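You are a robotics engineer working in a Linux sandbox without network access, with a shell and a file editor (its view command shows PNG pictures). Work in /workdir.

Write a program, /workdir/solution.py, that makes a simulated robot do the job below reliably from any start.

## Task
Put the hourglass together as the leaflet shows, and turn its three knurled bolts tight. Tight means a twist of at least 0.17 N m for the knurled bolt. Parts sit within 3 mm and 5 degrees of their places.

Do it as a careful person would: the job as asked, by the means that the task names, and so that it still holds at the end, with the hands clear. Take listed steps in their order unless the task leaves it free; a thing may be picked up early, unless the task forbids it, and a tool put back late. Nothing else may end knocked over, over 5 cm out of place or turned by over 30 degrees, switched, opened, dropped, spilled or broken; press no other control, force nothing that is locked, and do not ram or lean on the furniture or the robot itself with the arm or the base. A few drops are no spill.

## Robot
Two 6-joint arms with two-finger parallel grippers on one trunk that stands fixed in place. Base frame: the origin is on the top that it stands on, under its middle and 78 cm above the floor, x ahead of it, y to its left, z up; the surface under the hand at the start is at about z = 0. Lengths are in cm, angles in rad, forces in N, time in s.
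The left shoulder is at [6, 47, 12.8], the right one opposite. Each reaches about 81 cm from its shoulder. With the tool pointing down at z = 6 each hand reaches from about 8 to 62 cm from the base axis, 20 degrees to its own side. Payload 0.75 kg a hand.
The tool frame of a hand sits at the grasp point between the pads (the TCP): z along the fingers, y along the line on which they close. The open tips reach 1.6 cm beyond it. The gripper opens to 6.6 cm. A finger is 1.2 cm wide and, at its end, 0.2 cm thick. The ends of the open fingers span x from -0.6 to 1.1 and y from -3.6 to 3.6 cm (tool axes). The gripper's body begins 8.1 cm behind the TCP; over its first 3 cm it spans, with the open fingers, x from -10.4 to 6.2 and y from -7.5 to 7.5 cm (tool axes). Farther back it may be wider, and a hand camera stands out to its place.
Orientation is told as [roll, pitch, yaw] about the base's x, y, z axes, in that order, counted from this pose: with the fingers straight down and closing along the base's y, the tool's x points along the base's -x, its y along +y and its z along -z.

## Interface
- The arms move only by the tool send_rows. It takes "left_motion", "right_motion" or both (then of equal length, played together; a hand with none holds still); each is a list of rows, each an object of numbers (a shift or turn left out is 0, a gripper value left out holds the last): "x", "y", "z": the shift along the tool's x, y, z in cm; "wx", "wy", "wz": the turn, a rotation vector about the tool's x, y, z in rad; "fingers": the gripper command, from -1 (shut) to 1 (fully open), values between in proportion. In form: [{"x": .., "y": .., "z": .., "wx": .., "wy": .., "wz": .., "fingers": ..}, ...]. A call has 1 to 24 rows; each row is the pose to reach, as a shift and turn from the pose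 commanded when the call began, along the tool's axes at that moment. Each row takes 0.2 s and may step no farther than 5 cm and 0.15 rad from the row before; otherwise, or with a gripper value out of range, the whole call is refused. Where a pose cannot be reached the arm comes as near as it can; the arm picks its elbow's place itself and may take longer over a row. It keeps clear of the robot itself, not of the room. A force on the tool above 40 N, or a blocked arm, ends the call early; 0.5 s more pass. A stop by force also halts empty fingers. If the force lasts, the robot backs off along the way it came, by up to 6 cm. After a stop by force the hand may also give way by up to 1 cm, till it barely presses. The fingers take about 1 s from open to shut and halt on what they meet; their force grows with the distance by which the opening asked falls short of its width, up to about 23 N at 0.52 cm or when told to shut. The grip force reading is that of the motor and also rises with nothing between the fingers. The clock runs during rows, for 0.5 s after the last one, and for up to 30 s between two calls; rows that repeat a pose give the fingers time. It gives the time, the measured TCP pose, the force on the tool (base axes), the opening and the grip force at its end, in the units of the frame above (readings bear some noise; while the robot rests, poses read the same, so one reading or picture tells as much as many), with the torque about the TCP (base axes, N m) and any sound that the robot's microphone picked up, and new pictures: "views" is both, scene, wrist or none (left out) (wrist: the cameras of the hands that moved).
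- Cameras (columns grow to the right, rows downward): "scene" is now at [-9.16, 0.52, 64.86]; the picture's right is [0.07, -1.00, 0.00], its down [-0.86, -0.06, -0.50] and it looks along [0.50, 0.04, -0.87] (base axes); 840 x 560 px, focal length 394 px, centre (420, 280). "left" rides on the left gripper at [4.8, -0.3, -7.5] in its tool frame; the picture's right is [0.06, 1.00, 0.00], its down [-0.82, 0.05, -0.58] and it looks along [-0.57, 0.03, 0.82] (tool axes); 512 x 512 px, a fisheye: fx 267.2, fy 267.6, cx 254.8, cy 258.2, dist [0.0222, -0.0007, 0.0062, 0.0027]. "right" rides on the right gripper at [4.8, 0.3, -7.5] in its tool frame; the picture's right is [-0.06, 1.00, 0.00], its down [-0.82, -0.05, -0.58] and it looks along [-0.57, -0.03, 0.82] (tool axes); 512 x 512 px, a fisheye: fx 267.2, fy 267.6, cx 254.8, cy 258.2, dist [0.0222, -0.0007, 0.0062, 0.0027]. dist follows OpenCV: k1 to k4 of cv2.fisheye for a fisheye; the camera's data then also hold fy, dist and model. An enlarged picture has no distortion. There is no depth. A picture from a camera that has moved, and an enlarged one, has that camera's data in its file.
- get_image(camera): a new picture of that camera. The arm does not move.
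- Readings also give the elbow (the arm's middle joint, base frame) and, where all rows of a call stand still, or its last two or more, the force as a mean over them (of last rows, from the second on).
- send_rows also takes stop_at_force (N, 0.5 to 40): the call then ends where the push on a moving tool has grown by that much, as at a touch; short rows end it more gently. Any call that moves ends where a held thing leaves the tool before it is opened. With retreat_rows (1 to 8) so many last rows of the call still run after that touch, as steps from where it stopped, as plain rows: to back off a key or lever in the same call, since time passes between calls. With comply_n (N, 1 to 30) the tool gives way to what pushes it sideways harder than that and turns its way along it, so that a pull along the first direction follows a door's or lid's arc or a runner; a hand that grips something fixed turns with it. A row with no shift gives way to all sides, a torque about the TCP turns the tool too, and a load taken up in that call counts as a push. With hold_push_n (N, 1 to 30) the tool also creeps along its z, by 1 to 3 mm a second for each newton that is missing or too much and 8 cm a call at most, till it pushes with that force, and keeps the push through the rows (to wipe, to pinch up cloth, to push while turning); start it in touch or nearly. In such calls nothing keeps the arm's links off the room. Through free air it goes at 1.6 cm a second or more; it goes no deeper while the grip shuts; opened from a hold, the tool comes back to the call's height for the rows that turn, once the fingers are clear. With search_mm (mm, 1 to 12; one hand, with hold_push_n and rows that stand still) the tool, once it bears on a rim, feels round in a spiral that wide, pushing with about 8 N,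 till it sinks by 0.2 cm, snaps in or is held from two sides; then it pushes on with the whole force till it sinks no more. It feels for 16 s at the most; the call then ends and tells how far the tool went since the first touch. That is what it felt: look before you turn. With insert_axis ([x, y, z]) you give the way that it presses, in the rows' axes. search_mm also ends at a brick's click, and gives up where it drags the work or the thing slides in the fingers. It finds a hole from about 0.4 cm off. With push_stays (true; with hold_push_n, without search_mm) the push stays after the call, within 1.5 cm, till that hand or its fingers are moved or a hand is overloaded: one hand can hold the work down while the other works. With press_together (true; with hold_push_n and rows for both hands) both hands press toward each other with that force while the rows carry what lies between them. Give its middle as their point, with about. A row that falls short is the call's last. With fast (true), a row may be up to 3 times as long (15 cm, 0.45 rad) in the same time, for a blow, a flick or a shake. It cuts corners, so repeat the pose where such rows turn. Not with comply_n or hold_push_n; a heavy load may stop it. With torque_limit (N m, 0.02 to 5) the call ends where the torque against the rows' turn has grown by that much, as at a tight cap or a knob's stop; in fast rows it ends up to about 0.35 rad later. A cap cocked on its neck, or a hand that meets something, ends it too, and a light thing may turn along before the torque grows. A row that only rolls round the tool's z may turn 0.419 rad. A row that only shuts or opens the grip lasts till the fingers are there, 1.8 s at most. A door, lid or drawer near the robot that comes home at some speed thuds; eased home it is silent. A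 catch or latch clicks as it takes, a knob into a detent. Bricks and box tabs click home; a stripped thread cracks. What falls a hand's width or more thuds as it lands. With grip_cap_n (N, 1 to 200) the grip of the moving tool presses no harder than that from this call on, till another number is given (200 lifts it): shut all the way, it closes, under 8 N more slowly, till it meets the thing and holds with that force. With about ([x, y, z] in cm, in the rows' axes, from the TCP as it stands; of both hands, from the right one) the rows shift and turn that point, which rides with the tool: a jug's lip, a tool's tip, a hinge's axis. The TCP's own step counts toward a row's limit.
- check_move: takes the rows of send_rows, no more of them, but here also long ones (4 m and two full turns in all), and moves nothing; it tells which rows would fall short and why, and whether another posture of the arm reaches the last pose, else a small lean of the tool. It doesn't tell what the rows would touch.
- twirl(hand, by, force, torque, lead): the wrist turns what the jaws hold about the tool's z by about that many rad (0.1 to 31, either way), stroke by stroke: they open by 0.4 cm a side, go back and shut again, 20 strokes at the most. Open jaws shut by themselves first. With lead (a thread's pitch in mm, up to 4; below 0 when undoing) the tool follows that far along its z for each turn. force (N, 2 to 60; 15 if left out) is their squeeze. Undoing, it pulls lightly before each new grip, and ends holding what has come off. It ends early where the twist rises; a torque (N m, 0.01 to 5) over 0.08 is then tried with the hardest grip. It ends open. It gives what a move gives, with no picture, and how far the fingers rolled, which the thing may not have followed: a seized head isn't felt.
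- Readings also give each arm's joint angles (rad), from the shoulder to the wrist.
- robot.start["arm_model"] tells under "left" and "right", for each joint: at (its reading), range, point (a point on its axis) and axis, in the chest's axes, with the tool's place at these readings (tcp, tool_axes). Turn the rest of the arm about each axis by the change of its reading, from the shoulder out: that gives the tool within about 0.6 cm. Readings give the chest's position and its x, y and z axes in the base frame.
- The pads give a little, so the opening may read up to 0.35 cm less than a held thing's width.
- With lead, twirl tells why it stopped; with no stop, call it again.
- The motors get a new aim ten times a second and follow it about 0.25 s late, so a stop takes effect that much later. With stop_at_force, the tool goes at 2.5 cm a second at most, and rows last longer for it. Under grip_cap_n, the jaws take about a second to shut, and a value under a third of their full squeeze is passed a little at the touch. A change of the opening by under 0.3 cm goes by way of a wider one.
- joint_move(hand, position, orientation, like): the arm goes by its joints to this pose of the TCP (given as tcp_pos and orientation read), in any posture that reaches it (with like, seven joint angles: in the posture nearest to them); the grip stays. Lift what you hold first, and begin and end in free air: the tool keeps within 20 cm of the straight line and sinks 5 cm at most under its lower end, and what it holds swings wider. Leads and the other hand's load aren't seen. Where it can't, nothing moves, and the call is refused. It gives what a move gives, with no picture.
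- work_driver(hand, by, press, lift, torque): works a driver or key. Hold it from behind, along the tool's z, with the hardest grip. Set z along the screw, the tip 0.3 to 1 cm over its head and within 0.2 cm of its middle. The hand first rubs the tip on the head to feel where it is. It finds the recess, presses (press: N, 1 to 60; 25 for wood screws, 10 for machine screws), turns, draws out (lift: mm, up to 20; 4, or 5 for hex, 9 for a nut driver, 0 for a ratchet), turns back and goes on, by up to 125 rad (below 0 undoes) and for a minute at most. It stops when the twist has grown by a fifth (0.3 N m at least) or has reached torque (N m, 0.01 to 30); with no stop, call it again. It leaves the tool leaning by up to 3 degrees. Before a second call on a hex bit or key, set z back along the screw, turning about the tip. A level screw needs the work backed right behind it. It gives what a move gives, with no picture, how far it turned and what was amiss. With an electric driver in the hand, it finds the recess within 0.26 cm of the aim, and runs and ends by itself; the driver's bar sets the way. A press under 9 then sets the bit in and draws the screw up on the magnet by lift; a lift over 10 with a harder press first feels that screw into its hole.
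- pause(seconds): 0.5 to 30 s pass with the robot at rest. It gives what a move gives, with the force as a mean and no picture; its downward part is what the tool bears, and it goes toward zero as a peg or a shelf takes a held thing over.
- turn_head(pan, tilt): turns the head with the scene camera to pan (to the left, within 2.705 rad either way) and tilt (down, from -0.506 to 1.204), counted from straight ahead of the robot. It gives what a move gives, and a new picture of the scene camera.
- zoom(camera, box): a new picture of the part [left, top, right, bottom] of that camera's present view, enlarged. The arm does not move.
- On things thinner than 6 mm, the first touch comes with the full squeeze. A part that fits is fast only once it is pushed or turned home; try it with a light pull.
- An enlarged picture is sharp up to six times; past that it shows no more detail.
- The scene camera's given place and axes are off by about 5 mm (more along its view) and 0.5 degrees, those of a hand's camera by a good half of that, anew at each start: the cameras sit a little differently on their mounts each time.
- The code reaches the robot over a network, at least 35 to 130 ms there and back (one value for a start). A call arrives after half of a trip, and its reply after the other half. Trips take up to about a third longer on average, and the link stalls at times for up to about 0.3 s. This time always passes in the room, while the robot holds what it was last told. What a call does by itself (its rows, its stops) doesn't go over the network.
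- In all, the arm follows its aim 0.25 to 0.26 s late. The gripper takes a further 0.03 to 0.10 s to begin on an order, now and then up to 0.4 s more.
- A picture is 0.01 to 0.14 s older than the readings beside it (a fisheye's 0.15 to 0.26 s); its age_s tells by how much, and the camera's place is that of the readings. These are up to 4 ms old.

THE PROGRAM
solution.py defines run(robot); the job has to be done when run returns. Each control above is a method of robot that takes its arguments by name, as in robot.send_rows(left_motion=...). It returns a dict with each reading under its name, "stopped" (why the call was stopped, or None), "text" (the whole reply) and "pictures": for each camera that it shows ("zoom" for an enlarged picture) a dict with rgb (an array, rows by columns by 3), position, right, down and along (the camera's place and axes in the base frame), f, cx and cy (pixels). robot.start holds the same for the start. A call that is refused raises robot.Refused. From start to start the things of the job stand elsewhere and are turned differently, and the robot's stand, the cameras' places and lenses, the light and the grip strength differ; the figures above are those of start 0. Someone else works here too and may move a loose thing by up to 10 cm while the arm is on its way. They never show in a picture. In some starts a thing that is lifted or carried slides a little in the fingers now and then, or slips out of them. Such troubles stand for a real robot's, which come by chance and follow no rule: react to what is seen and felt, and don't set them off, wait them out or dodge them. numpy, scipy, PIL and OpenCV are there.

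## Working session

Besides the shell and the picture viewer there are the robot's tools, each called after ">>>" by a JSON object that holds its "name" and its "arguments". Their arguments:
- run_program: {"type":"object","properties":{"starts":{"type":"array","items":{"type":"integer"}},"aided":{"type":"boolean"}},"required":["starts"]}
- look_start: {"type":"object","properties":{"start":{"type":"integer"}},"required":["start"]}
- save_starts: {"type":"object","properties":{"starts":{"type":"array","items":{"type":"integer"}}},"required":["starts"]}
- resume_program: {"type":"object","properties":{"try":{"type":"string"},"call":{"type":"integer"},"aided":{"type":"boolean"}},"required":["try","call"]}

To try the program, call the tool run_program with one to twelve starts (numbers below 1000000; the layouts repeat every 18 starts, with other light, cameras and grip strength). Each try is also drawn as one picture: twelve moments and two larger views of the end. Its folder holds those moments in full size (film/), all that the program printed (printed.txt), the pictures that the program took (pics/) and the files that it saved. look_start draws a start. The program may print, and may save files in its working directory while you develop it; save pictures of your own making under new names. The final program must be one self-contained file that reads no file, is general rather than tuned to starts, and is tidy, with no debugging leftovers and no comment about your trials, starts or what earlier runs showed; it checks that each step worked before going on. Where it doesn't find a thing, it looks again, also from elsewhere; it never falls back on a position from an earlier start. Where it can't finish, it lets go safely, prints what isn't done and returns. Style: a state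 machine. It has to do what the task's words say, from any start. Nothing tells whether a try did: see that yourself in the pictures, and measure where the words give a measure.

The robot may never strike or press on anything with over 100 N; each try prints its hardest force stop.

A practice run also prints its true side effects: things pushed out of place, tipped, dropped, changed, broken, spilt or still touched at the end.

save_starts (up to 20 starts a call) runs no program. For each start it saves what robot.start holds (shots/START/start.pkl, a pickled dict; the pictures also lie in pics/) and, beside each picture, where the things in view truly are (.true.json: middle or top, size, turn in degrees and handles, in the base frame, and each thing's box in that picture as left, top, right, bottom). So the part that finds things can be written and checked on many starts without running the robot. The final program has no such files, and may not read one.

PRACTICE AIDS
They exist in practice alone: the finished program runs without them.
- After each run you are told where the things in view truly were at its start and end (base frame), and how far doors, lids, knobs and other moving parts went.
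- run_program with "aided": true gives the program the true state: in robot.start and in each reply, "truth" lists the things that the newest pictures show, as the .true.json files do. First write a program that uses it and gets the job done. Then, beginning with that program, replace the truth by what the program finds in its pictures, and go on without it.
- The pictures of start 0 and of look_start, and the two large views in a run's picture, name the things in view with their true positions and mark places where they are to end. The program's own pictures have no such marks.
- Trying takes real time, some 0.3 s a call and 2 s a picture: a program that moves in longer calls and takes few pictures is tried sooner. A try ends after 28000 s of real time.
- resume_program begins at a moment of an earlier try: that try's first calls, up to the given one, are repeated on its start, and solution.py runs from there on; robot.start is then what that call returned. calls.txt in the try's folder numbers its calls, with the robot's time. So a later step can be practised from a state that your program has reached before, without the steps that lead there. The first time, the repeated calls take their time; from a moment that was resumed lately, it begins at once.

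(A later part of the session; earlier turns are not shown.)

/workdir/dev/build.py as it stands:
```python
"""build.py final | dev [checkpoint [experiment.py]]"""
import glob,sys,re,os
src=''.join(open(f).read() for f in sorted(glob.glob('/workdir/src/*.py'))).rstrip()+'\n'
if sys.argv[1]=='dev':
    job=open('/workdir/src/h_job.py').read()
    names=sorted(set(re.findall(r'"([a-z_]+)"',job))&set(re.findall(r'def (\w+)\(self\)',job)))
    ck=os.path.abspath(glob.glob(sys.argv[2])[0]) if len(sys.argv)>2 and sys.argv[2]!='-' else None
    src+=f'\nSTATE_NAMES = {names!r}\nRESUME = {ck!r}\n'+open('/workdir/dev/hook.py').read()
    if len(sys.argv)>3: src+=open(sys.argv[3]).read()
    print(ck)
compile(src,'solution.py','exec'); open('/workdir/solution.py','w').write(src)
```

```bash
cd /workdir; cat src/g_plan.py
```

```text
# ---------------------------------------------------------------------------- planning moves

class Room:
    """What one arm has to keep clear of, as things stand now."""

    def __init__(self, world, arm, ignore=()):
        self.world, self.arm = world, arm
        parts = [p for p in world.parts if p.known and p not in ignore and p is not arm.load]
        self.cylinders = np.vstack([FIXTURES] + [p.cylinders() for p in parts])
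        self.partner, self.load = world.other(arm).balls(), None
        if arm.load is not None:
            balls = arm.load.balls()
            self.load = np.c_[apply(inverse(arm.at()), balls[:, :3]), balls[:, 3]]

    def parts_gap(self, q, gap=None):
        """The hand's least gap to the parts and the fixtures."""
        return gaps(self.arm.balls(q, gap), self.cylinders).min()

    def gap(self, q, gap=None):
        """The least gap of the arm and its load to anything at all."""
        balls = self.arm.balls(q, gap)
        if self.load is not None:
            balls = np.vstack([balls, np.c_[apply(self.arm.at(q=q), self.load[:, :3]), self.load[:, 3]]])
        return min(gaps(balls, self.cylinders).min(), (balls[:, 2] - balls[:, 3]).min(),
                   self.world.clutter_gap(balls), ball_gap(balls, self.partner) - 1)

    def route(self, goal, gap=None):
        """The shortest clear way to the readings goal. A load is carried as low as it can be."""
        arm, gap = self.arm, max(self.arm.gap, gap or 0)
        point = TIP if self.load is None else (inverse(arm.at()) @ arm.load.at())[:3, 3]
        start, end = apply(arm.at(), point), apply(arm.at(q=goal), point)
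        ends, across = (self.gap(arm.q, gap), self.gap(goal, gap)), unit(np.cross(end - start, UP))
        ways, low = [()], min(start[2], end[2])
        for rise, aside, inset in itertools.product((0, 2, 4, 7, 10, 13, 17, 21, 26), (0, -6, 6, -12, 12, -19, 19),
                                                    (0, 0.15, 0.35)):
            vias = [start + inset * (end - start), end + inset * (start - end)]
            ways.append([np.r_[via[:2], low + rise] + aside * across for via in vias])

        def cost(vias):
            corners = np.array([start, *vias, end])
            height = corners[:, 2].max() * (0 if self.load is None else 3)
            return np.linalg.norm(np.diff(corners, axis=0), axis=1).sum() + height

        for margin in (2.5, 1.2):
            for vias in sorted(ways, key=cost):
                if self.passes(vias, start, end, ends, margin):
                    path = arm.line(goal, vias, point)
                    if path is not None and all(self.clears(q, gap, point, start, end, ends, margin) for q in path):
                        return path
        return None

    def passes(self, vias, start, end, ends, margin):
        """A quick test of the leading point alone."""
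        corners = np.array([start, *vias, end])
        P = np.linspace(corners[:-1], corners[1:], 10).reshape(-1, 3)
        return (gaps(np.c_[P, 0 * P[:, 0]], self.cylinders).min(1) > self.needed(P, start, end, ends, margin)).all()

    def clears(self, q, gap, point, start, end, ends, margin):
        return self.gap(q, gap) > self.needed(apply(self.arm.at(q=q), point), start, end, ends, margin)

    @staticmethod
    def needed(P, start, end, ends, margin):
        """The gap to keep: the margin, or less close to a start or an end that is narrow itself."""
        near = [gap + 0.2 * np.linalg.norm(P - at, axis=-1) for gap, at in zip(ends, (start, end))]
        return np.minimum(np.minimum(*near), margin) - 0.3


def travel(world, arm, goal, gap=None):
    """Takes an arm to the readings goal by a clear way; the other arm makes room if it has to."""
    if goal is None:
        raise Trouble(f"the {arm.side} arm cannot reach")
    if arm.adrift and Room(world, arm).gap(arm.q) > 1.5:
        arm.jump(arm.q)
    path, partner = Room(world, arm).route(goal, gap), world.other(arm)
    if path is None and np.abs(partner.q - partner.home).max() > 0.1:
        clearing = Room(world, partner).route(partner.home)
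        if clearing is not None:
            partner.follow(clearing)
            path = Room(world, arm).route(goal, gap)
    if path is None:
        raise Trouble(f"no clear way for the {arm.side} arm")
    arm.follow(path, gap)


def withdraw(world, arm, distance):
    """Draws the open fingers up or back from what stands between them."""
    room, T, options = Room(world, arm), arm.at(), []
    for way, tilt, share in itertools.product((UP, unit(UP - T[:3, 2]), -T[:3, 2]), (0, 0.15, -0.15, 0.3), (1, 0.6)):
        goal = arm.joints_for(shifted(T @ pose(TIP, rot_y(-tilt)) @ pose(-TIP), way * distance * share))
        path = arm.line(goal, pace=0.9) if arm.leeway(goal) > 0.03 else None
        if path is not None:
            clear = np.array([room.gap(q) for q in path])
            options.append((np.minimum(clear, 2).mean() + 3 * min(clear.min(), 0.5) - abs(tilt) + share, path))
    if not options:
        raise Trouble(f"the {arm.side} arm cannot draw back")
    arm.follow(max(options, key=lambda option: option[0])[1])


def go_home(world, arm):
    """Draws an arm out from among the parts, a load straight up, and takes it to its waiting place."""
    for _ in range(6 if arm.load is not None else 2):
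        if Room(world, arm).gap(arm.q) < 1.2:
            if arm.load is None:
                withdraw(world, arm, 4)
            else:
                arm.glide(shifted(arm.at(), 3 * UP), (inverse(arm.at()) @ arm.load.at())[:3, 3], pace=0.6)
    if arm.adrift or np.abs(arm.q - arm.home).max() > 0.1:
        travel(world, arm, arm.home)


def bearing(arm, point):
    return math.atan2(point[1] - arm.shoulder[1], point[0] - arm.shoulder[0])


def facing(arm, point, turn, elevation, distance, roll=0.0):
    """Readings at which the hand's camera looks past the fingertips at a point, turned from its bearing."""
    R = tool_axes(bearing(arm, point) + turn, math.pi / 2 - elevation - 0.25) @ rot_z(roll)
    eye = point - distance * R @ rot_y(-0.25)[:, 2]
    return arm.joints_for(pose(eye - R @ arm.camera.mount[:3, 3], R))


def vantages(world, arm, points, worker):
    """Readings from which an arm sees these points well, from another side than the worker; the best first."""
    room, middle = Room(world, arm), points.mean(0)
    theirs = unit((worker.camera.at()[:3, 3] - middle) * (1, 1, 0))
    blocking = np.vstack([FIXTURES] + [p.cylinders() for p in world.parts[1:] if p.known and p is not worker.load])
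    hand, options = worker.balls(), []
    for view in itertools.product(np.linspace(-1.5, 1.5, 13), (0.2, 0.35, 0.5, 0.7, 0.9), (21, 26, 32)):
        q = facing(arm, middle, *view)
        if arm.leeway(q) < 0.1:
            continue
        eye = arm.camera.at(q=q)[:3, 3]
        rays = np.linspace(points + 2.6 * unit(eye - points), eye, 14).reshape(-1, 3)
        rays = np.c_[rays, 0 * rays[:, 0]]
        free = min(gaps(rays, blocking).min(), ball_gap(rays, hand), world.clutter_gap(rays) + 0.5)
        cost = (3 * (unit(eye - middle) @ theirs) ** 2 + view[1] + view[2] / 15 + 2 * max(1 - free, 0)
                + 0.5 * np.abs(q - arm.q).max())
        options.append((cost, q))
    for _, q in sorted(options, key=lambda option: option[0]):
        if room.gap(q, 6.6) > 3 and ball_gap(arm.balls(q, 6.6), hand) > 7:
            yield q


def post_watcher(world, worker, points):
    """Sends the other arm to watch these points, if there is a place and a way for it."""
    arm = world.other(worker)
    if arm.adrift and Room(world, arm).gap(arm.q) > 1.5:
        arm.jump(arm.q)
    for q in itertools.islice(vantages(world, arm, points, worker), 4):
        path = Room(world, arm).route(q, 6.6)
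        if path is not None:
            return arm.follow(path, 6.6)


def grasps(part):
    """Poses of the tool that hold a part, in the part's frame, with their pitch. A lying part is held askew."""
    kind, tilt = part.kind, lean(part.at())
    pitches = kind.grip.pitches * (tilt < 0.9) + (0.75, 0.95, 1.15) * (tilt > 0.2)
    turns = [(a, 0) for a in np.linspace(0, 2 * math.pi, 24, False)] if kind.turned else \
        list(itertools.product((0, THIRD, -THIRD), (0, math.pi)))
    for pitch, (about_part, about_grip) in itertools.product(pitches, turns):
        s = math.sin(pitch)
        hold = pose(kind.grip.point + UP * 0.5 * s, tool_axes(about_grip, pitch)) @ pose(UP * 0.7 * s * s - TIP)
        yield pitch, pose(R=rot_z(about_part)) @ hold


def hover_over(part, grasp):
    """How far the tool must rise from this grasp to be well above the part."""
    balls = part.balls()
    return (balls[:, 2] + balls[:, 3]).max() - apply(part.at() @ grasp, TIP)[2] + 2.5


def awkwardness(room, T, rises, gap, least=0.1):
    """How poor the tool pose T is, with these rises above it; infinite if it will not do at all."""
    arm = room.arm
    path = [arm.joints_for(shifted(T, UP * rise)) for rise in rises]
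    leeway = min(arm.leeway(q) for q in path)
    if leeway < 0.5 * least + 0.04:
        return math.inf
    balls = arm.balls(path[0], gap)
    clear = min(room.parts_gap(q, gap) for q in path)
    if clear < least or (balls[:, 2] - balls[:, 3]).min() < -0.1:
        return math.inf
    body = gaps(balls[-len(BODY_BALLS) - 6:], room.cylinders).min()
    return (3 * max(1.5 - clear, 0) + max(3 - body, 0) + max(1.5 - room.world.clutter_gap(balls), 0)
            + 10 * max(0.2 - leeway, 0) + 0.25 * abs(path[0][5]) + 0.5 * abs(path[0][3]) + 2 * max(0.6 - path[0][4], 0)
            + 3 * max(1.45 - path[-1][2], 0) + 10 * max(path[0][2] - 2.45, 0))


def best_spin(room, kind, goal, grasp, rises, least=0.1, whim=0):
    """The cost and the tool pose of the best way to hold a part at its goal; whim varies the choice."""
    poses = [goal @ pose(R=rot_z(a)) @ grasp for a in np.linspace(0, 2 * math.pi, 24 if kind.turned else 3, False)]
    return min(((awkwardness(room, T, rises, kind.grip.width + 1.2, least) + whim * room.world.chance.random(), T)
                for T in poses), key=lambda option: option[0])


def plan_grasp(world, parts, goal, rises, whim):
    """The part, the arm and the grasp with which one of these parts is best taken to its goal."""
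    best, kind = (math.inf, None), parts[0].kind
    for arm in world.arms:
        placing = {}
        for part in parts:
            room, bias = Room(world, arm, [part]), 1.5 * whim * world.chance.random()
            for pitch, grasp in grasps(part):
                hover = max(hover_over(part, grasp), kind.grip.rise)
                cost = awkwardness(room, part.at() @ grasp, (0, hover), kind.grip.opening)
                cost += bias + whim * world.chance.random()
                if cost < best[0]:
                    key = pitch if kind.turned else grasp.tobytes()
                    if key not in placing:
                        placing[key] = best_spin(room, kind, goal, grasp, rises, -0.05)[0]
                    cost += placing[key] + 0.02 * norm(part.middle() - goal[:3, 3])
                    best = min(best, (cost, (part, arm, grasp)), key=lambda option: option[0])
    if best[1] is None:
        raise Trouble(f"no way to take the {kind.name} to its place")
    return best[1]


def plan_rest(world, arm):
    """The tool pose that sets the held part on a free spot of the table; a slender part is laid on its side."""
    room, part, options = Room(world, arm), arm.load, []
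    kind, grasp = part.kind, inverse(part.at()) @ arm.at()
    spin = rot_z(-math.atan2(grasp[1, 2], grasp[0, 2]))
    poses = stances(kind, fallen=True)[5::4] if kind.level else [pose(R=rot_z(a)) for a in np.linspace(0, 6, 12)]
    for x, y in itertools.product(range(14, 46, 5), range(-28, 32, 5)):
        for stance in poses:
            T = shifted(stance @ pose(R=spin), (x, y, 0))
            balls = np.c_[apply(T, kind.balls[:, :3]), kind.balls[:, 3]]
            if min(gaps(balls, room.cylinders).min(), world.clutter_gap(balls)) > 3:
                options.append((awkwardness(room, T @ grasp, (0, 3), kind.grip.opening), T @ grasp))
    cost, T = min(options, key=lambda option: option[0], default=(math.inf, None))
    if cost == math.inf:
        raise Trouble(f"no free spot for the {kind.name}")
    return T


def plan_turning(world, bolt):
    """The arm and the tool's axes for turning a bolt from above; the tool leans only if it must."""
    options, head = [], apply(bolt.at(), HEAD_GRIP)
    for arm, pitch in itertools.product(world.arms, (0, 0.025, 0.05, 0.08, 0.12)):
        R = tool_axes(bearing(arm, head), pitch)
        high = arm.joints_for(pose(head + 3.5 * UP, tool_axes(bearing(arm, head), 0.15)))
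        leeway = min(arm.leeway(arm.joints_for(pose(head + 0.3 * UP, R))), arm.leeway(high))
        if leeway > 0.03:
            options.append((40 * pitch - leeway, arm, R))
    if not options:
        raise Trouble("no way to turn the bolt")
    return min(options, key=lambda option: option[0])[1:]
```

```bash
cd /workdir; python3 dev/build.py dev; free -m
```

```text
None
               total        used        free      shared  buff/cache   available
Mem:            3984         327        3595          13         287        3657
Swap:              0           0           0
```

>>> {"name": "run_program", "arguments": {"starts": [1,2,3,5,7], "aided": true}}

```text
start 1: the program ran to its end; ended at 554 s after 339 calls; force stops 2, the hardest at 40 N; side effects: none; picture: runs/022_start1/film.png
truly, at the start (base frame, cm): hourglass base middle [29.4, -1.1, 1.3], turned -89.0 degrees; dark cork ring middle [35.7, 31.3, 0.9], turned 4.0 degrees; dark cork ring middle [17.0, 11.8, 0.9], turned 17.0 degrees; sand glass middle [17.9, 30.4, 5.6], turned 133.0 degrees; walnut pillar middle [26.8, 19.5, 8.2], turned -97.0 degrees; walnut pillar middle [32.7, 18.8, 8.2], turned -97.0 degrees; walnut pillar middle [38.7, 18.1, 8.2], turned -97.0 degrees; three-armed top plate middle [46.2, -3.3, 0.6], turned -93.0 degrees; knurled bolt middle [14.7, -15.5, 8.5], turned -96.0 degrees; knurled bolt middle [20.7, -16.2, 8.5], turned -96.0 degrees; knurled bolt middle [26.6, -16.8, 8.5], turned -96.0 degrees; peg board middle [32.3, 14.8, 2.0], turned -97.0 degrees; bolt block middle [20.5, -16.0, 2.0], turned -96.0 degrees; rolled green yoga mat middle [52.5, -33.8, 6.1], its own corners [[83.0, -30.7, 5.6], [22.0, -30.7, 5.5], [22.0, -45.2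, 6.1], [83.0, -45.2, 6.2]], 11% lying open; leaflet middle [66.8, 0.7, 13.3], turned -96.0 degrees
truly, at the end (base frame, cm): hourglass base middle [29.4, -1.1, 1.3], turned -89.0 degrees; dark cork ring middle [29.4, -1.0, 13.3], turned -29.0 degrees; dark cork ring middle [29.4, -1.1, 2.6], turned 30.0 degrees; sand glass middle [29.4, -1.1, 8.0], turned -166.0 degrees; walnut pillar middle [27.1, 2.8, 8.4], turned -98.0 degrees; walnut pillar middle [27.2, -5.2, 8.4], turned -171.0 degrees; walnut pillar middle [34.0, -1.1, 8.4], turned -8.0 degrees; three-armed top plate middle [14.4, 7.7, 0.6], turned -55.0 degrees; knurled bolt middle [14.7, -15.5, 8.5], turned -96.0 degrees; knurled bolt middle [20.7, -16.2, 8.5], turned -96.0 degrees; knurled bolt middle [26.6, -16.8, 8.5], turned -96.0 degrees; rolled green yoga mat middle [52.5, -33.8, 6.1], its own corners [[83.0, -30.7, 5.6], [22.0, -30.7, 5.5], [22.0, -45.2, 6.1], [83.0, -45.2, 6.2]], 11% lying open; bolt block middle [20.5, -16.0, 2.0], turned -96.0 degrees; flaxseed eye pillow middle [27.6, -57.5, 1.2]; peg board middle [32.1, 14.9, 2.0], turned -96.0 degrees; cork yoga block middle [47.0, -60.0, 3.8], turned -2.0 degrees
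setback at the pillar 1: the pillar is not where it was
setback at the top plate: the right arm stopped short: out of reach
setback at the top plate: the right arm stopped short: out of reach
setback at the top plate: the right arm stopped short: out of reach
setback at the top plate: the right arm stopped short: stopped in row 11 (right hand): the force on the tool passed its limit at 40 N (the readings are from after the stop) (hand on the other arm); the commanded pose is now the measured one
setback at the top plate: the right arm stopped short: stopped in row 13 (right hand): the force on the tool passed its limit at 40 N (the readings are from after the stop) (hand on the other arm); the commanded pose is now the measured one
setback at the top plate: the right arm cannot reach
setback at the top plate: the right arm cannot reach
setback at the top plate: the left arm stopped short: stopped in row 7 (left hand): the arm was blocked (hand on the other arm); the commanded pose is now the measured one
not done: the top plate is not in place; the bolt 1 is not in place; the bolt 2 is not in place; the bolt 3 is not in place; bolt 1 is not tight; bolt 2 is not tight; bolt 3 is not tight
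calls 339 clock 553.8 cpu 48

start 2: the program ran to its end; ended at 1381 s after 868 calls; force stops 1, the hardest at 53 N; side effects: none; picture: runs/022_start2/film.png
truly, at the start (base frame, cm): hourglass base middle [26.1, -9.0, 1.3], turned -87.0 degrees; dark cork ring middle [23.0, 34.3, 0.9], turned 40.0 degrees; dark cork ring middle [16.7, 3.5, 0.9], turned -93.0 degrees; sand glass middle [8.3, 9.0, 5.6], turned 125.0 degrees; walnut pillar middle [26.6, 17.5, 8.2], turned -94.0 degrees; walnut pillar middle [32.6, 17.1, 8.2], turned -94.0 degrees; walnut pillar middle [38.6, 16.6, 8.2], turned -94.0 degrees; three-armed top plate middle [44.0, -7.8, 0.6], turned -12.0 degrees; knurled bolt middle [25.5, -27.1, 8.5], turned -65.0 degrees; knurled bolt middle [31.0, -24.6, 8.5], turned -65.0 degrees; knurled bolt middle [36.4, -22.0, 8.5], turned -65.0 degrees; bolt block middle [30.8, -24.5, 2.0], turned -65.0 degrees; peg board middle [32.3, 13.1, 2.0], turned -94.0 degrees; rolled green yoga mat middle [52.5, -38.8, 6.1], its own corners [[83.0, -35.7, 5.6], [22.0, -35.7, 5.5], [22.0, -50.2, 6.1], [83.0, -50.2, 6.2]], 11% lying open; leaflet middle [66.8, -8.6, 13.3], turned -90.0 degrees
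truly, at the end (base frame, cm): hourglass base middle [24.2, -8.7, 1.3], turned -100.0 degrees; dark cork ring middle [24.1, -8.7, 13.3], turned 125.0 degrees; dark cork ring middle [24.2, -8.7, 2.6], turned -134.0 degrees; sand glass middle [24.2, -8.7, 8.0], turned 126.0 degrees; walnut pillar middle [28.8, -9.5, 8.4], turned -165.0 degrees; walnut pillar middle [22.6, -4.4, 8.4], turned -120.0 degrees; walnut pillar middle [21.3, -12.2, 8.4], turned -176.0 degrees; three-armed top plate middle [23.8, -7.6, 14.8], turned 20.0 degrees; knurled bolt middle [22.6, -4.4, 9.1], turned -34.0 degrees; knurled bolt middle [28.8, -9.5, 9.1], turned -64.0 degrees; knurled bolt middle [21.3, -12.2, 9.1], turned -30.0 degrees; bolt block middle [30.8, -24.5, 2.0], turned -65.0 degrees; rolled green yoga mat middle [52.5, -38.8, 6.1], its own corners [[83.0, -35.7, 5.6], [22.0, -35.7, 5.5], [22.0, -50.2, 6.1], [83.0, -50.2, 6.2]], 11% lying open; peg board middle [32.3, 13.3, 2.0], turned -94.0 degrees; flaxseed eye pillow middle [27.6, -62.5, 1.2]; hand towel middle [54.1, 47.0, 0.3], its own corners [[29.7, 61.5, 0.4], [29.5, 33.8, 0.4], [77.7, 33.1, 0.4], [77.9, 60.7, 0.3]], 100% lying open
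setback at the sand glass: the right arm stopped short: stopped in row 18 (right hand): the force on the tool passed its limit at 53 N (the readings are from after the stop) (hand on the other arm); the commanded pose is now the measured one
done; the bolts took 0.30, 0.28, 0.33 N m
calls 868 clock 1380.7 cpu 147

start 3: the program ran to its end; ended at 827 s after 412 calls; force stops 4, the hardest at 45 N; side effects: none; picture: runs/022_start3/film.png
truly, at the start (base frame, cm): hourglass base middle [29.7, -6.3, 1.3], turned -83.0 degrees; dark cork ring middle [14.8, -10.3, 0.9], turned 142.0 degrees; dark cork ring middle [42.9, 26.1, 0.9], turned -87.0 degrees; sand glass middle [15.8, 6.2, 5.6], turned 14.0 degrees; walnut pillar middle [28.2, 14.4, 8.2], turned -86.0 degrees; walnut pillar middle [34.1, 14.8, 8.2], turned -86.0 degrees; walnut pillar middle [40.1, 15.2, 8.2], turned -86.0 degrees; three-armed top plate middle [45.4, -5.5, 0.6], turned -172.0 degrees; knurled bolt middle [28.6, -25.2, 8.5], turned -78.0 degrees; knurled bolt middle [34.5, -23.9, 8.5], turned -78.0 degrees; knurled bolt middle [40.4, -22.7, 8.5], turned -78.0 degrees; bolt block middle [34.3, -23.9, 2.0], turned -78.0 degrees; peg board middle [34.4, 10.8, 2.0], turned -86.0 degrees; rolled green yoga mat middle [52.5, -38.8, 6.1], its own corners [[83.0, -35.7, 5.6], [22.0, -35.7, 5.5], [22.0, -50.2, 6.1], [83.0, -50.2, 6.2]], 11% lying open; leaflet middle [67.9, -7.4, 13.3], turned -83.0 degrees
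truly, at the end (base frame, cm): hourglass base middle [29.7, -6.4, 1.3], turned -82.0 degrees; dark cork ring middle [29.8, -6.4, 2.6], turned 121.0 degrees; dark cork ring middle [39.8, 31.2, 0.9], turned -64.0 degrees; sand glass middle [29.8, -6.4, 8.0], turned -36.0 degrees; walnut pillar middle [34.8, 20.2, 8.2], turned -57.0 degrees; walnut pillar middle [39.1, 24.3, 8.2], turned -127.0 degrees; walnut pillar middle [43.5, 28.5, 8.2], turned -61.0 degrees; three-armed top plate middle [45.4, -5.5, 0.6], turned -172.0 degrees; knurled bolt middle [28.6, -25.2, 8.5], turned -78.0 degrees; knurled bolt middle [34.5, -23.9, 8.5], turned -78.0 degrees; knurled bolt middle [40.4, -22.7, 8.5], turned -78.0 degrees; bolt block middle [34.3, -23.9, 2.0], turned -78.0 degrees; rolled green yoga mat middle [52.5, -38.8, 6.1], its own corners [[83.0, -35.7, 5.6], [22.0, -35.7, 5.5], [22.0, -50.2, 6.1], [83.0, -50.2, 6.2]], 11% lying open; peg board middle [41.9, 21.4, 2.0], turned -47.0 degrees; flaxseed eye pillow middle [27.6, -62.5, 1.2]; hand towel middle [54.1, 47.0, 0.3], its own corners [[29.7, 61.5, 0.4], [29.5, 33.8, 0.4], [77.7, 33.1, 0.4], [77.9, 60.7, 0.3]], 100% lying open
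setback at the sand glass: the right arm stopped short: stopped in row 8 (right hand): the arm was blocked (hand on the other arm); the commanded pose is now the measured one
setback at the sand glass: the right arm stopped short: stopped in row 10 (right hand): the force on the tool passed its limit at 45 N (the readings are from after the stop) (hand on the other arm); the commanded pose is now the measured one
setback at the sand glass: the right arm stopped short: stopped in row 7 (right hand): the force on the tool passed its limit at 40 N (the readings are from after the stop) (hand on the other arm); the commanded pose is now the measured one
setback at the sand glass: the right arm stopped short: stopped in row 7 (right hand): the force on the tool passed its limit at 40 N (the readings are from after the stop) (hand on the other arm); the commanded pose is now the measured one
setback at the upper ring: the left arm stopped short: stopped in row 5 (left hand): the force on the tool passed its limit at 42 N (the readings are from after the stop); the commanded pose is now the measured one
setback at the upper ring: no way to take the cork ring to its place
setback at the upper ring: no way to take the cork ring to its place
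setback at the upper ring: no way to take the cork ring to its place
setback at the upper ring: no way to take the cork ring to its place
setback at the upper ring: no way to take the cork ring to its place
setback at the upper ring: no way to take the cork ring to its place
not done: the upper ring is not in place; the pillar 1 is not in place; the pillar 2 is not in place; the pillar 3 is not in place; the top plate is not in place; the bolt 1 is not in place; the bolt 2 is not in place; the bolt 3 is not in place; bolt 1 is not tight; bolt 2 is not tight; bolt 3 is not tight
calls 412 clock 827.0 cpu 64

start 5: the program ran to its end; ended at 1767 s after 914 calls; force stops 0; side effects: none; picture: runs/022_start5/film.png
truly, at the start (base frame, cm): hourglass base middle [26.5, -2.8, 1.3], turned -93.0 degrees; dark cork ring middle [11.4, 33.3, 0.9], turned -153.0 degrees; dark cork ring middle [34.7, 35.3, 0.9], turned 159.0 degrees; sand glass middle [27.0, 12.8, 6.1], turned -78.0 degrees; walnut pillar middle [23.9, 19.8, 8.2], turned -78.0 degrees; walnut pillar middle [29.7, 21.1, 8.2], turned -78.0 degrees; walnut pillar middle [35.6, 22.4, 8.2], turned -78.0 degrees; three-armed top plate middle [46.4, -17.3, 0.6], turned 44.0 degrees; knurled bolt middle [15.3, -19.0, 8.5], turned -79.0 degrees; knurled bolt middle [21.2, -17.9, 8.5], turned -79.0 degrees; knurled bolt middle [27.1, -16.8, 8.5], turned -79.0 degrees; peg board middle [30.6, 17.2, 2.0], turned -78.0 degrees; bolt block middle [21.0, -17.8, 2.0], turned -79.0 degrees; rolled green yoga mat middle [52.5, -33.8, 6.1], its own corners [[83.0, -30.7, 5.6], [22.0, -30.7, 5.5], [22.0, -45.2, 6.1], [83.0, -45.2, 6.2]], 11% lying open; leaflet middle [67.7, -2.4, 13.3], turned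 -95.0 degrees; hand towel middle [54.1, 52.0, 0.3], its own corners [[29.7, 66.5, 0.4], [29.5, 38.8, 0.4], [77.7, 38.1, 0.4], [77.9, 65.7, 0.3]], 100% lying open
truly, at the end (base frame, cm): hourglass base middle [22.8, 0.8, 1.3], turned -53.0 degrees; dark cork ring middle [22.9, 0.7, 13.3], turned 125.0 degrees; dark cork ring middle [22.8, 0.7, 2.6], turned -133.0 degrees; sand glass middle [22.8, 0.7, 8.0], turned -56.0 degrees; walnut pillar middle [26.5, 3.5, 8.4], turned 17.0 degrees; walnut pillar middle [18.6, 2.5, 8.4], turned -59.0 degrees; walnut pillar middle [23.3, -3.8, 8.4], turned -116.0 degrees; three-armed top plate middle [22.9, -0.4, 14.8], turned -173.0 degrees; knurled bolt middle [26.5, 3.5, 9.1], turned -28.0 degrees; knurled bolt middle [18.6, 2.6, 9.5], turned -18.0 degrees; knurled bolt middle [23.4, -3.8, 9.5], turned 110.0 degrees; bolt block middle [21.0, -17.8, 2.0], turned -79.0 degrees; peg board middle [30.6, 17.2, 2.0], turned -77.0 degrees; rolled green yoga mat middle [53.4, -31.1, 6.2], its own corners [[83.2, -29.4, 4.5], [23.9, -25.6, 3.8], [22.4, -38.4, 9.8], [82.7, -43.7, 8.5]], 12% lying open; flaxseed eye pillow middle [27.6, -57.5, 1.2]; cork yoga block middle [47.0, -60.0, 3.8], turned -2.0 degrees
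setback at the sand glass: the sand glass does not sit in its place
setback at the top plate: the right arm stopped short: stopped in row 16 (right hand): the arm was blocked (hand on the other arm); the commanded pose is now the measured one
setback at the bolt 2: the knurled bolt does not sit in its place
setback at the bolt 2: the bolt's head is not to be seen
setback at the upper ring: the cork ring is not where it was
setback at the upper ring: the cork ring is not where it was
setback at the upper ring: no clear way for the right arm
setback at the upper ring: the cork ring is not where it was
setback at the upper ring: the cork ring is not where it was
setback at the upper ring: no clear way for the right arm
not done: the upper ring is not in place; the pillar 1 is not in place; the pillar 2 is not in place; the pillar 3 is not in place; the top plate is not in place; the bolt 1 is not in place; the bolt 2 is not in place; the bolt 3 is not in place; bolt 2 is not tight; bolt 3 is not tight
calls 914 clock 1767.3 cpu 310

start 7: the program ran to its end; ended at 1288 s after 843 calls; force stops 0; side effects: none; picture: runs/022_start7/film.png
truly, at the start (base frame, cm): hourglass base middle [22.0, -3.5, 1.3], turned 167.0 degrees; dark cork ring middle [36.9, 25.7, 0.9], turned -141.0 degrees; dark cork ring middle [49.6, 20.9, 0.9], turned 1.0 degrees; sand glass middle [20.4, 36.2, 5.6], turned -110.0 degrees; walnut pillar middle [17.2, 16.5, 8.2], turned -87.0 degrees; walnut pillar middle [23.2, 16.8, 8.2], turned -87.0 degrees; walnut pillar middle [29.1, 17.1, 8.2], turned -87.0 degrees; three-armed top plate middle [41.1, -1.9, 0.6], turned -32.0 degrees; knurled bolt middle [17.8, -21.1, 8.5], turned -78.0 degrees; knurled bolt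 middle [23.7, -19.8, 8.5], turned -78.0 degrees; knurled bolt middle [29.5, -18.6, 8.5], turned -78.0 degrees; peg board middle [23.3, 12.8, 2.0], turned -87.0 degrees; bolt block middle [23.5, -19.8, 2.0], turned -78.0 degrees; rolled green yoga mat middle [52.5, -33.8, 6.1], its own corners [[83.0, -30.7, 5.6], [22.0, -30.7, 5.5], [22.0, -45.2, 6.1], [83.0, -45.2, 6.2]], 11% lying open; leaflet middle [67.7, 3.4, 13.3], turned -99.0 degrees
truly, at the end (base frame, cm): hourglass base middle [20.8, -3.2, 1.3], turned 154.0 degrees; dark cork ring middle [20.8, -3.3, 13.3], turned 174.0 degrees; dark cork ring middle [20.8, -3.2, 2.6], turned -52.0 degrees; sand glass middle [20.8, -3.3, 8.0], turned -60.0 degrees; walnut pillar middle [25.3, -2.9, 8.4], turned -173.0 degrees; walnut pillar middle [18.2, 0.7, 8.4], turned -82.0 degrees; walnut pillar middle [18.7, -7.3, 8.4], turned -140.0 degrees; three-armed top plate middle [21.9, -3.1, 14.8], turned -86.0 degrees; knurled bolt middle [18.2, 0.6, 9.1], turned -53.0 degrees; knurled bolt middle [18.8, -7.3, 9.1], turned -52.0 degrees; knurled bolt middle [25.4, -2.9, 9.1], turned -41.0 degrees; bolt block middle [23.5, -19.8, 2.0], turned -78.0 degrees; rolled green yoga mat middle [52.5, -33.8, 6.1], its own corners [[83.0, -30.7, 5.6], [22.0, -30.7, 5.5], [22.0, -45.2, 6.1], [83.0, -45.2, 6.2]], 11% lying open; flaxseed eye pillow middle [27.6, -57.5, 1.2]; peg board middle [23.4, 12.9, 2.0], turned -87.0 degrees; cork yoga block middle [47.0, -60.0, 3.8], turned -2.0 degrees
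setback at the top plate: the right arm stopped short: out of reach
done; the bolts took 0.30, 0.30, 0.32 N m
calls 843 clock 1287.6 cpu 137
```

```bash
cd /workdir; for s in 1 2 3 5 7; do echo == $s; grep -n -B4 -A1 "TROUBLE" runs/022_start$s/log.txt | cut -c1-230 | head -40; done | head -150
```

```text
== 1
243-[144 211s]   grasp left pillar 2 tool z [ 0.24 -0.24 -0.94] q [ 0.69  0.1   1.82  0.03  0.89 -0.11]
244-[144 211s] STATE approach step 3 cpu 18 left pillar 2
245-[145 217s]   move l n=12 tip [39.86 18.3  17.07] err [ 0.13 -0.03 -0.12] dq [-2.  6. -4.  0. -0. -2.] F [ 3.3 -2.9  0.4] gap 3.43 0.1
246-[146 217s]   see l pillar 2: False n 205 sup 0.34 sur 1.7 dbt 9.8 off [-0.38 -0.58  0.06] [0.008 0.014 0.   ] (wide 0.35)
247:[146 217s] TROUBLE the pillar is not where it was
248-[146] PRINT setback at the pillar 1: the pillar is not where it was
--
559-[304 474s] STATE carry step 6 cpu 46 right top plate 1
560-[305 474s]   see r top plate 1: True n 64 sup 0.97 sur 1.3 dbt 6.4 off [ 0.15 -0.07  0.01] [-0.     0.004  0.021] 
561-[307 478s]   CALL send_rows {} -> None | right hand out of reach, approached as far as the arm can: row 12 (row 12: the arm would meet the other arm; short by 0.4 cm and 0.0 rad) right joints allow a turn about the tool's z of
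562-[307 478s]   move r n=15 tip [32.11 -9.69 15.5 ] err [ 4.09 -5.7  -1.7 ] dq [-157.  -83.  171.   51.  -86. -154.] F [-0.2 -2.1 -1.2] gap 2.88 33.4
563:[307 478s] TROUBLE the right arm stopped short: out of reach
564-[307] PRINT setback at the top plate: the right arm stopped short: out of reach
565-[307 478s] STATE recover step 6 cpu 47 right top plate 1
566-[308 479s]   fingers l 4.80 -> 4.82 f 0.2 shift [-0.02  0.03  0.07]
567-[309 480s]   CALL send_rows {} -> None | right hand out of reach, approached as far as the arm can: row 1 (row 1: the arm would meet the other arm; short by 0.8 cm and 0.017 rad) right joints allow a turn about the tool's z of
568-[309 480s]   move r n=7 tip [31.95 -9.51 15.63] err [-0.03  0.09 -2.97] dq [  1.  14.  82.   2. -98.  -5.] F [-0.7  1.2 -0.3] gap 2.88 32.7
569:[309 480s] TROUBLE the right arm stopped short: out of reach
570-[309] PRINT setback at the top plate: the right arm stopped short: out of reach
571-[309 480s] STATE recover step 6 cpu 47 right top plate 1
572-[310 481s]   fingers l 4.80 -> 4.82 f 0.1 shift [0.01 0.03 0.05]
573-[311 482s]   CALL send_rows {} -> None | right hand out of reach, approached as far as the arm can: row 1 (row 1: the arm would meet the other arm; short by 1.2 cm and 0.017 rad) right joints allow a turn about the tool's z of
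574-[311 482s]   move r n=7 tip [31.97 -9.48 15.67] err [ 0.01  0.   -2.98] dq [ -0.  13.  83.   1. -96.  -2.] F [2.  1.  1.9] gap 2.88 32.7
575:[311 482s] TROUBLE the right arm stopped short: out of reach
576-[311] PRINT setback at the top plate: the right arm stopped short: out of reach
--
581-[315 492s]   move r n=7 tip [31.31 -9.4  23.6 ] err [-0.26  0.11 -0.95] dq [10. 16.  6. -9.  6. -4.] F [ -1.6   2.  -19.2] gap 2.9 32.8
582-[316 494s]   move r n=7 tip [31.33 -9.4  25.03] err [ 0.01  0.01 -1.57] dq [  5.  26.  10. -11.   8.  -8.] F [ -2.8  -0.4 -28.6] gap 2.9 33.1
583-[317 497s]   CALL send_rows {} -> stopped in row 11 (right hand): the force on the tool passed its limit at 40 N (the readings are from after the stop) (hand on the other arm); the commanded pose is now the measured one | righ
584-[317 497s]   move r n=8 tip [31.44 -9.45 26.18] err [ 0.12 -0.05 -1.86] dq [  0.  26.  21.  -6.   3. -20.] F [-0.4 -0.7 -0.7] gap 2.9 33.4
585:[317 497s] TROUBLE the right arm stopped short: stopped in row 11 (right hand): the force on the tool passed its limit at 40 N (the readings are from after the stop) (hand on the other arm); the commanded pose is now the measu
586-[317] PRINT setback at the top plate: the right arm stopped short: stopped in row 11 (right hand): the force on the tool passed its limit at 40 N (the readings are from after the stop) (hand on the other arm); the commanded po
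--
589-[319 502s]   move r n=9 tip [31.26 -9.01 28.6 ] err [-0.18  0.45 -0.57] dq [ 8. 10.  4.  2. -7. -3.] F [ -5.5   2.9 -23.8] gap 2.9 32.7
590-[320 505s]   move r n=12 tip [31.24 -8.58 30.39] err [-0.02  0.42 -1.21] dq [  6.  19.  12.  -1.  -4. -15.] F [ -8.5   0.  -36.2] gap 2.9 32.9
591-[321 509s]   CALL send_rows {} -> stopped in row 13 (right hand): the force on the tool passed its limit at 40 N (the readings are from after the stop) (hand on the other arm); the commanded pose is now the measured one | righ
592-[321 509s]   move r n=21 tip [31.47 -8.51 30.98] err [ 0.24  0.07 -2.42] dq [   0.  -96.  269.   -7. -149.  -12.] F [-2.  -2.8 -5.5] gap 2.9 33.3
593:[321 509s] TROUBLE the right arm stopped short: stopped in row 13 (right hand): the force on the tool passed its limit at 40 N (the readings are from after the stop) (hand on the other arm); the commanded pose is now the measu
594-[321] PRINT setback at the top plate: the right arm stopped short: stopped in row 13 (right hand): the force on the tool passed its limit at 40 N (the readings are from after the stop) (hand on the other arm); the commanded po
595-[321 509s] STATE recover step 6 cpu 47 right top plate 1
== 2
105-[71 117s]   grasp right sand glass 1 tool z [-0.26  0.15 -0.96] q [ 1.43  0.64  1.    0.28  1.41 -1.25]
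106-[71 117s] STATE approach step 1 cpu 7 right sand glass 1
107-[72 122s]   CALL send_rows {} -> stopped in row 18 (right hand): the force on the tool passed its limit at 53 N (the readings are from after the stop) (hand on the other arm); the commanded pose is now the measured one | right
108-[72 122s]   move r n=21 tip [10.56 -1.18 18.73] err [ 2.16 -9.47  4.99] dq [ -30. -412.  484. -105. -119.  557.] F [0.6 2.9 1.5] gap 4.17 0.0
109:[72 122s] TROUBLE the right arm stopped short: stopped in row 18 (right hand): the force on the tool passed its limit at 53 N (the readings are from after the stop) (hand on the other arm); the commanded pose is now the measur
110-[72] PRINT setback at the sand glass: the right arm stopped short: stopped in row 18 (right hand): the force on the tool passed its limit at 53 N (the readings are from after the stop) (hand on the other arm); the commanded po
== 3
129-[91 153s]   move r n=4 tip [18.5   5.55 11.4 ] err [ 3.16 -0.48  0.91] dq [-59. -16.  -1.  -0.  -5.  31.] F [21.3  3.6 20.6] gap 4.09 0.1
130-[92 155s]   move r n=4 tip [18.51  5.53 11.41] err [ 3.17 -0.5   0.92] dq [-60. -16.  -2.  -0.  -4.  29.] F [ 20.6 -11.3  11. ] gap 4.13 0.1
131-[93 157s]   CALL send_rows {} -> stopped in row 8 (right hand): the arm was blocked (hand on the other arm); the commanded pose is now the measured one | right joints allow a turn about the tool's z of: [2.793, -3.142] stops s
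132-[93 157s]   move r n=4 tip [18.57  5.57 11.38] err [ 3.23 -0.46  0.89] dq [-60. -13.  -4.  -2.  -3.  30.] F [1.5 2.1 7.5] gap 4.14 0.0
133:[93 157s] TROUBLE the right arm stopped short: stopped in row 8 (right hand): the arm was blocked (hand on the other arm); the commanded pose is now the measured one
134-[93] PRINT setback at the sand glass: the right arm stopped short: stopped in row 8 (right hand): the arm was blocked (hand on the other arm); the commanded pose is now the measured one
135-[93 157s] STATE recover step 1 cpu 8 right sand glass 1
136-[94 158s]   fingers r 4.20 -> 4.18 f 0.0 shift [ 0.02 -0.01  0.01]
137-[95 161s]   CALL send_rows {} -> stopped in row 10 (right hand): the force on the tool passed its limit at 45 N (the readings are from after the stop) (hand on the other arm); the commanded pose is now the measured one | right
138-[95 161s]   move r n=16 tip [17.16  5.4  11.68] err [-1.05  1.05 -3.51] dq [  13.  154. -177.   55.  211.  -76.] F [-0.2 -5.  -3.7] gap 4.13 0.0
139:[95 161s] TROUBLE the right arm stopped short: stopped in row 10 (right hand): the force on the tool passed its limit at 45 N (the readings are from after the stop) (hand on the other arm); the commanded pose is now the measur
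140-[95] PRINT setback at the sand glass: the right arm stopped short: stopped in row 10 (right hand): the force on the tool passed its limit at 45 N (the readings are from after the stop) (hand on the other arm); the commanded po
--
142-[96 162s]   fingers r 4.20 -> 4.13 f 0.0 shift [ 0.02 -0.    0.01]
143-[97 165s]   move r n=6 tip [15.62  4.59 12.35] err [-1.05  0.77 -2.98] dq [ 22.  69. -17.   2.  -3.  -8.] F [ 17.3  12.3 -10.4] gap 4.13 0.0
144-[98 167s]   CALL send_rows {} -> stopped in row 7 (right hand): the force on the tool passed its limit at 40 N (the readings are from after the stop) (hand on the other arm); the commanded pose is now the measured one | right 
145-[98 167s]   move r n=16 tip [15.03  4.86 11.5 ] err [-0.15  1.69 -4.57] dq [  -1.  214. -242.   69.  273.  -54.] F [ 0.1 -2.  -0.8] gap 4.13 0.0
146:[98 167s] TROUBLE the right arm stopped short: stopped in row 7 (right hand): the force on the tool passed its limit at 40 N (the readings are from after the stop) (hand on the other arm); the commanded pose is now the measure
147-[98] PRINT setback at the sand glass: the right arm stopped short: stopped in row 7 (right hand): the force on the tool passed its limit at 40 N (the readings are from after the stop) (hand on the other arm); the commanded pos
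--
149-[99 168s]   fingers r 4.20 -> 4.13 f 0.0 shift [0.01 0.01 0.02]
150-[100 171s]   move r n=6 tip [13.41  3.8  12.1 ] err [-1.13  0.51 -3.06] dq [ 20.  63.  -3.  10. -10. -12.] F [16.9 14.2 -8. ] gap 4.13 0.0
151-[101 173s]   CALL send_rows {} -> stopped in row 7 (right hand): the force on the tool passed its limit at 40 N (the readings are from after the stop) (hand on the other arm); the commanded pose is now the measured one | right
152-[101 173s]   move r n=16 tip [12.91  3.78 11.61] err [-0.07  1.39 -4.21] dq [ -13.  204. -236.  107.  280.  -98.] F [-0.6 -2.7 -2.4] gap 4.13 0.0
153:[101 173s] TROUBLE the right arm stopped short: stopped in row 7 (right hand): the force on the tool passed its limit at 40 N (the readings are from after the stop) (hand on the other arm); the commanded pose is now the measur
154-[101] PRINT setback at the sand glass: the right arm stopped short: stopped in row 7 (right hand): the force on the tool passed its limit at 40 N (the readings are from after the stop) (hand on the other arm); the commanded po
--
394-[220 391s]   move l n=8 tip [39.39 21.    1.72] err [-3.19 -5.4   0.77] dq [148. -15.  -4.   4.  -0.   4.] F [-7.3 -6.1 21. ] gap 6.06 7.1
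395-[221 393s]   move l n=7 tip [39.49 21.22  1.71] err [-3.08 -5.18  0.76] dq [143. -16.  -2.   2.  -1.   2.] F [-8.5 -5.8 27.6] gap 6.05 6.8
396-[222 395s]   CALL send_rows {} -> stopped in row 5 (left hand): the force on the tool passed its limit at 42 N (the readings are from after the stop); the commanded pose is now the measured one | left joints allow a turn about
397-[222 395s]   move l n=7 tip [38.57 19.91  1.79] err [-4.   -6.49  0.84] dq [185. -18.  -1. -16.  -7.  18.] F [-2.2  5.5  8.2] gap 5.96 4.1
398:[222 395s] TROUBLE the left arm stopped short: stopped in row 5 (left hand): the force on the tool passed its limit at 42 N (the readings are from after the stop); the commanded pose is now the measured one
399-[222] PRINT setback at the upper ring: the left arm stopped short: stopped in row 5 (left hand): the force on the tool passed its limit at 42 N (the readings are from after the stop); the commanded pose is now the measured one
--
508-[257 475s]   part sand glass 1 [29.8 -6.2  8.1]
509-[257 475s]   part cork ring 1 [29.7 -6.2  2.6]
510-[257 475s]   part cork ring 2 [39.4 31.3  0.8]
511-[257 475s] STATE choose step 2 cpu 32 left cork ring 2
512:[258 475s] TROUBLE no way to take the cork ring to its place
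513-[258] PRINT setback at the upper ring: no way to take the cork ring to its place
== 5
172-[111 168s]   see l sand glass 1: True n 197 sup 0.79 sur 2.0 dbt 5.0 off [ 0.03 -0.18 -0.09] [ 0.013  0.002 -0.   ] 
173-[112 168s]   see r base 1: True n 197 sup 0.93 sur 0.9 dbt 2.8 off [ 0.02 -0.04 -0.02] [-0.002  0.    -0.001] 
174-[112 168s]   see r sand glass 1: True n 193 sup 0.81 sur 0.9 dbt 10.1 off [-0.24 -0.1   0.09] [-0.003 -0.015 -0.   ] JOLT from 0.65
175-[112 168s]   MISS [-0.2   -0.159  0.005] lean [-0.013 -0.006]  True
176:[112 168s] TROUBLE the sand glass does not sit in its place
177-[112] PRINT setback at the sand glass: the sand glass does not sit in its place
--
586-[324 510s] STATE carry step 6 cpu 42 right top plate 1
587-[325 510s]   see r top plate 1: True n 64 sup 0.88 sur 0.8 dbt 6.2 off [-0.07 -0.01  0.03] [-0.001 -0.     0.015] 
588-[327 515s]   CALL send_rows {} -> stopped in row 16 (right hand): the arm was blocked (hand on the other arm); the commanded pose is now the measured one | right hand out of reach, approached as far as the arm can: row 15 (row
589-[327 515s]   move r n=18 tip [ 35.77 -13.52  18.34] err [11.31 -7.99  1.27] dq [-279.    8.  -56.  -66.   95.  344.] F [-1.1 -1.5 -1.9] gap 2.92 24.5
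590:[327 515s] TROUBLE the right arm stopped short: stopped in row 16 (right hand): the arm was blocked (hand on the other arm); the commanded pose is now the measured one
591-[327] PRINT setback at the top plate: the right arm stopped short: stopped in row 16 (right hand): the arm was blocked (hand on the other arm); the commanded pose is now the measured one
--
999-[477 749s]   see l pillar 1: True n 98 sup 0.86 sur 2.0 dbt 0.9 off [-0.   -0.05  0.01] [ 0.002  0.001 -0.   ] 
1000-[477 749s]   see l top plate 1: True n 144 sup 0.76 sur 0.6 dbt 1.2 off [-0.01 -0.    0.01] [-0.    -0.    -0.001] 
1001-[477 749s]   see l knurled bolt 3: True n 47 sup 0.79 sur 1.3 dbt 21.9 off [ 0.28 -0.29 -0.24] [ 0.038  0.031 -0.   ] JOLT from 0.49
1002-[477 749s]   MISS [ 0.03   0.014 -0.343] lean [ 0.049 -0.031]  True
1003:[477 749s] TROUBLE the knurled bolt does not sit in its place
1004-[477] PRINT setback at the bolt 2: the knurled bolt does not sit in its place
--
1531-[713 1152s]   see l knurled bolt 3: False n 150 sup 0.27 sur 2.1 dbt 30.9 off [-3.29 -0.6  -0.01] [-0.001 -0.002  0.268] (wide 0.24)
1532-[713 1152s]   see l pillar 2: hidden
1533-[713 1152s]   see l pillar 3: False n 210 sup 0.30 sur 1.9 dbt 18.6 off [-2.66 -1.47 -0.01] [0.    0.    0.221] (wide 0.31)
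1534-[713 1152s]   see l pillar 1: False n 123 sup 0.09 sur 2.1 dbt 21.7 off [ 2.89 -0.25  0.02] [-0.001 -0.001  0.146] (wide 0.09)
1535:[713 1152s] TROUBLE the bolt's head is not to be seen
1536-[713] PRINT setback at the bolt 2: the bolt's head is not to be seen
--
1671-[746 1228s]   grasp right cork ring 1 tool z [ 0.15 -0.26 -0.96] q [ 1.02  0.07  2.25 -0.38  0.95  2.28]
1672-[746 1228s] STATE approach step 2 cpu 162 right cork ring 1
1673-[748 1266s]   move r n=25 tip [ 25.07 -26.66   4.71] err [-0.24  0.72  0.53] dq [ 11. -16.  -8.  17.  -1. -10.] F [-6.6  6.  12.1] gap 5.78 0.4
1674-[749 1266s]   see r cork ring 1: False n 111 sup 0.04 sur 0.1 dbt 9.3 off [ 0.   -0.05  0.  ] [-0.  0. -0.] (wide 0.06)
1675:[749 1266s] TROUBLE the cork ring is not where it was
1676-[749] PRINT setback at the upper ring: the cork ring is not where it was
--
1783-[781 1336s]   grasp right cork ring 1 tool z [ 0.19 -0.05 -0.98] q [ 0.44  0.69  1.2  -0.2   1.06  0.77]
1784-[781 1336s] STATE approach step 2 cpu 188 right cork ring 1
1785-[783 1365s]   move r n=21 tip [ 56.95 -25.59   6.56] err [-0.7   1.71  2.4 ] dq [ 25. -44.  -3.  23.  19.  29.] F [-24.3   1.9  17.8] gap 5.8 0.3
1786-[784 1365s]   see r cork ring 1: False n 112 sup 0.00 sur 0.1 dbt 8.4 off [-0.03 -0.03 -0.  ] [-0.  0. -0.] (wide 0.13)
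1787:[784 1365s] TROUBLE the cork ring is not where it was
== 7
485-[286 395s]   grasp right top plate 1 tool z [ 0.1 -0.  -1. ] q [ 0.99  0.76  1.12 -0.11  1.22  1.03]
486-[286 395s] STATE approach step 6 cpu 38 right top plate 1
487-[288 407s]   CALL send_rows {} -> None | right hand out of reach, approached as far as the arm can: row 10 (row 10: the arm would meet the other arm; short by 2.3 cm and 0.035 rad) right joints allow a turn about the tool's z 
488-[288 407s]   move r n=36 tip [37.49 -7.39  7.94] err [-0.   -5.    4.28] dq [ -19. -155.  137.  -85.   68.   -3.] F [-1.8 -3.1  0. ] gap 4.8 0.1
489:[288 407s] TROUBLE the right arm stopped short: out of reach
490-[288] PRINT setback at the top plate: the right arm stopped short: out of reach
```

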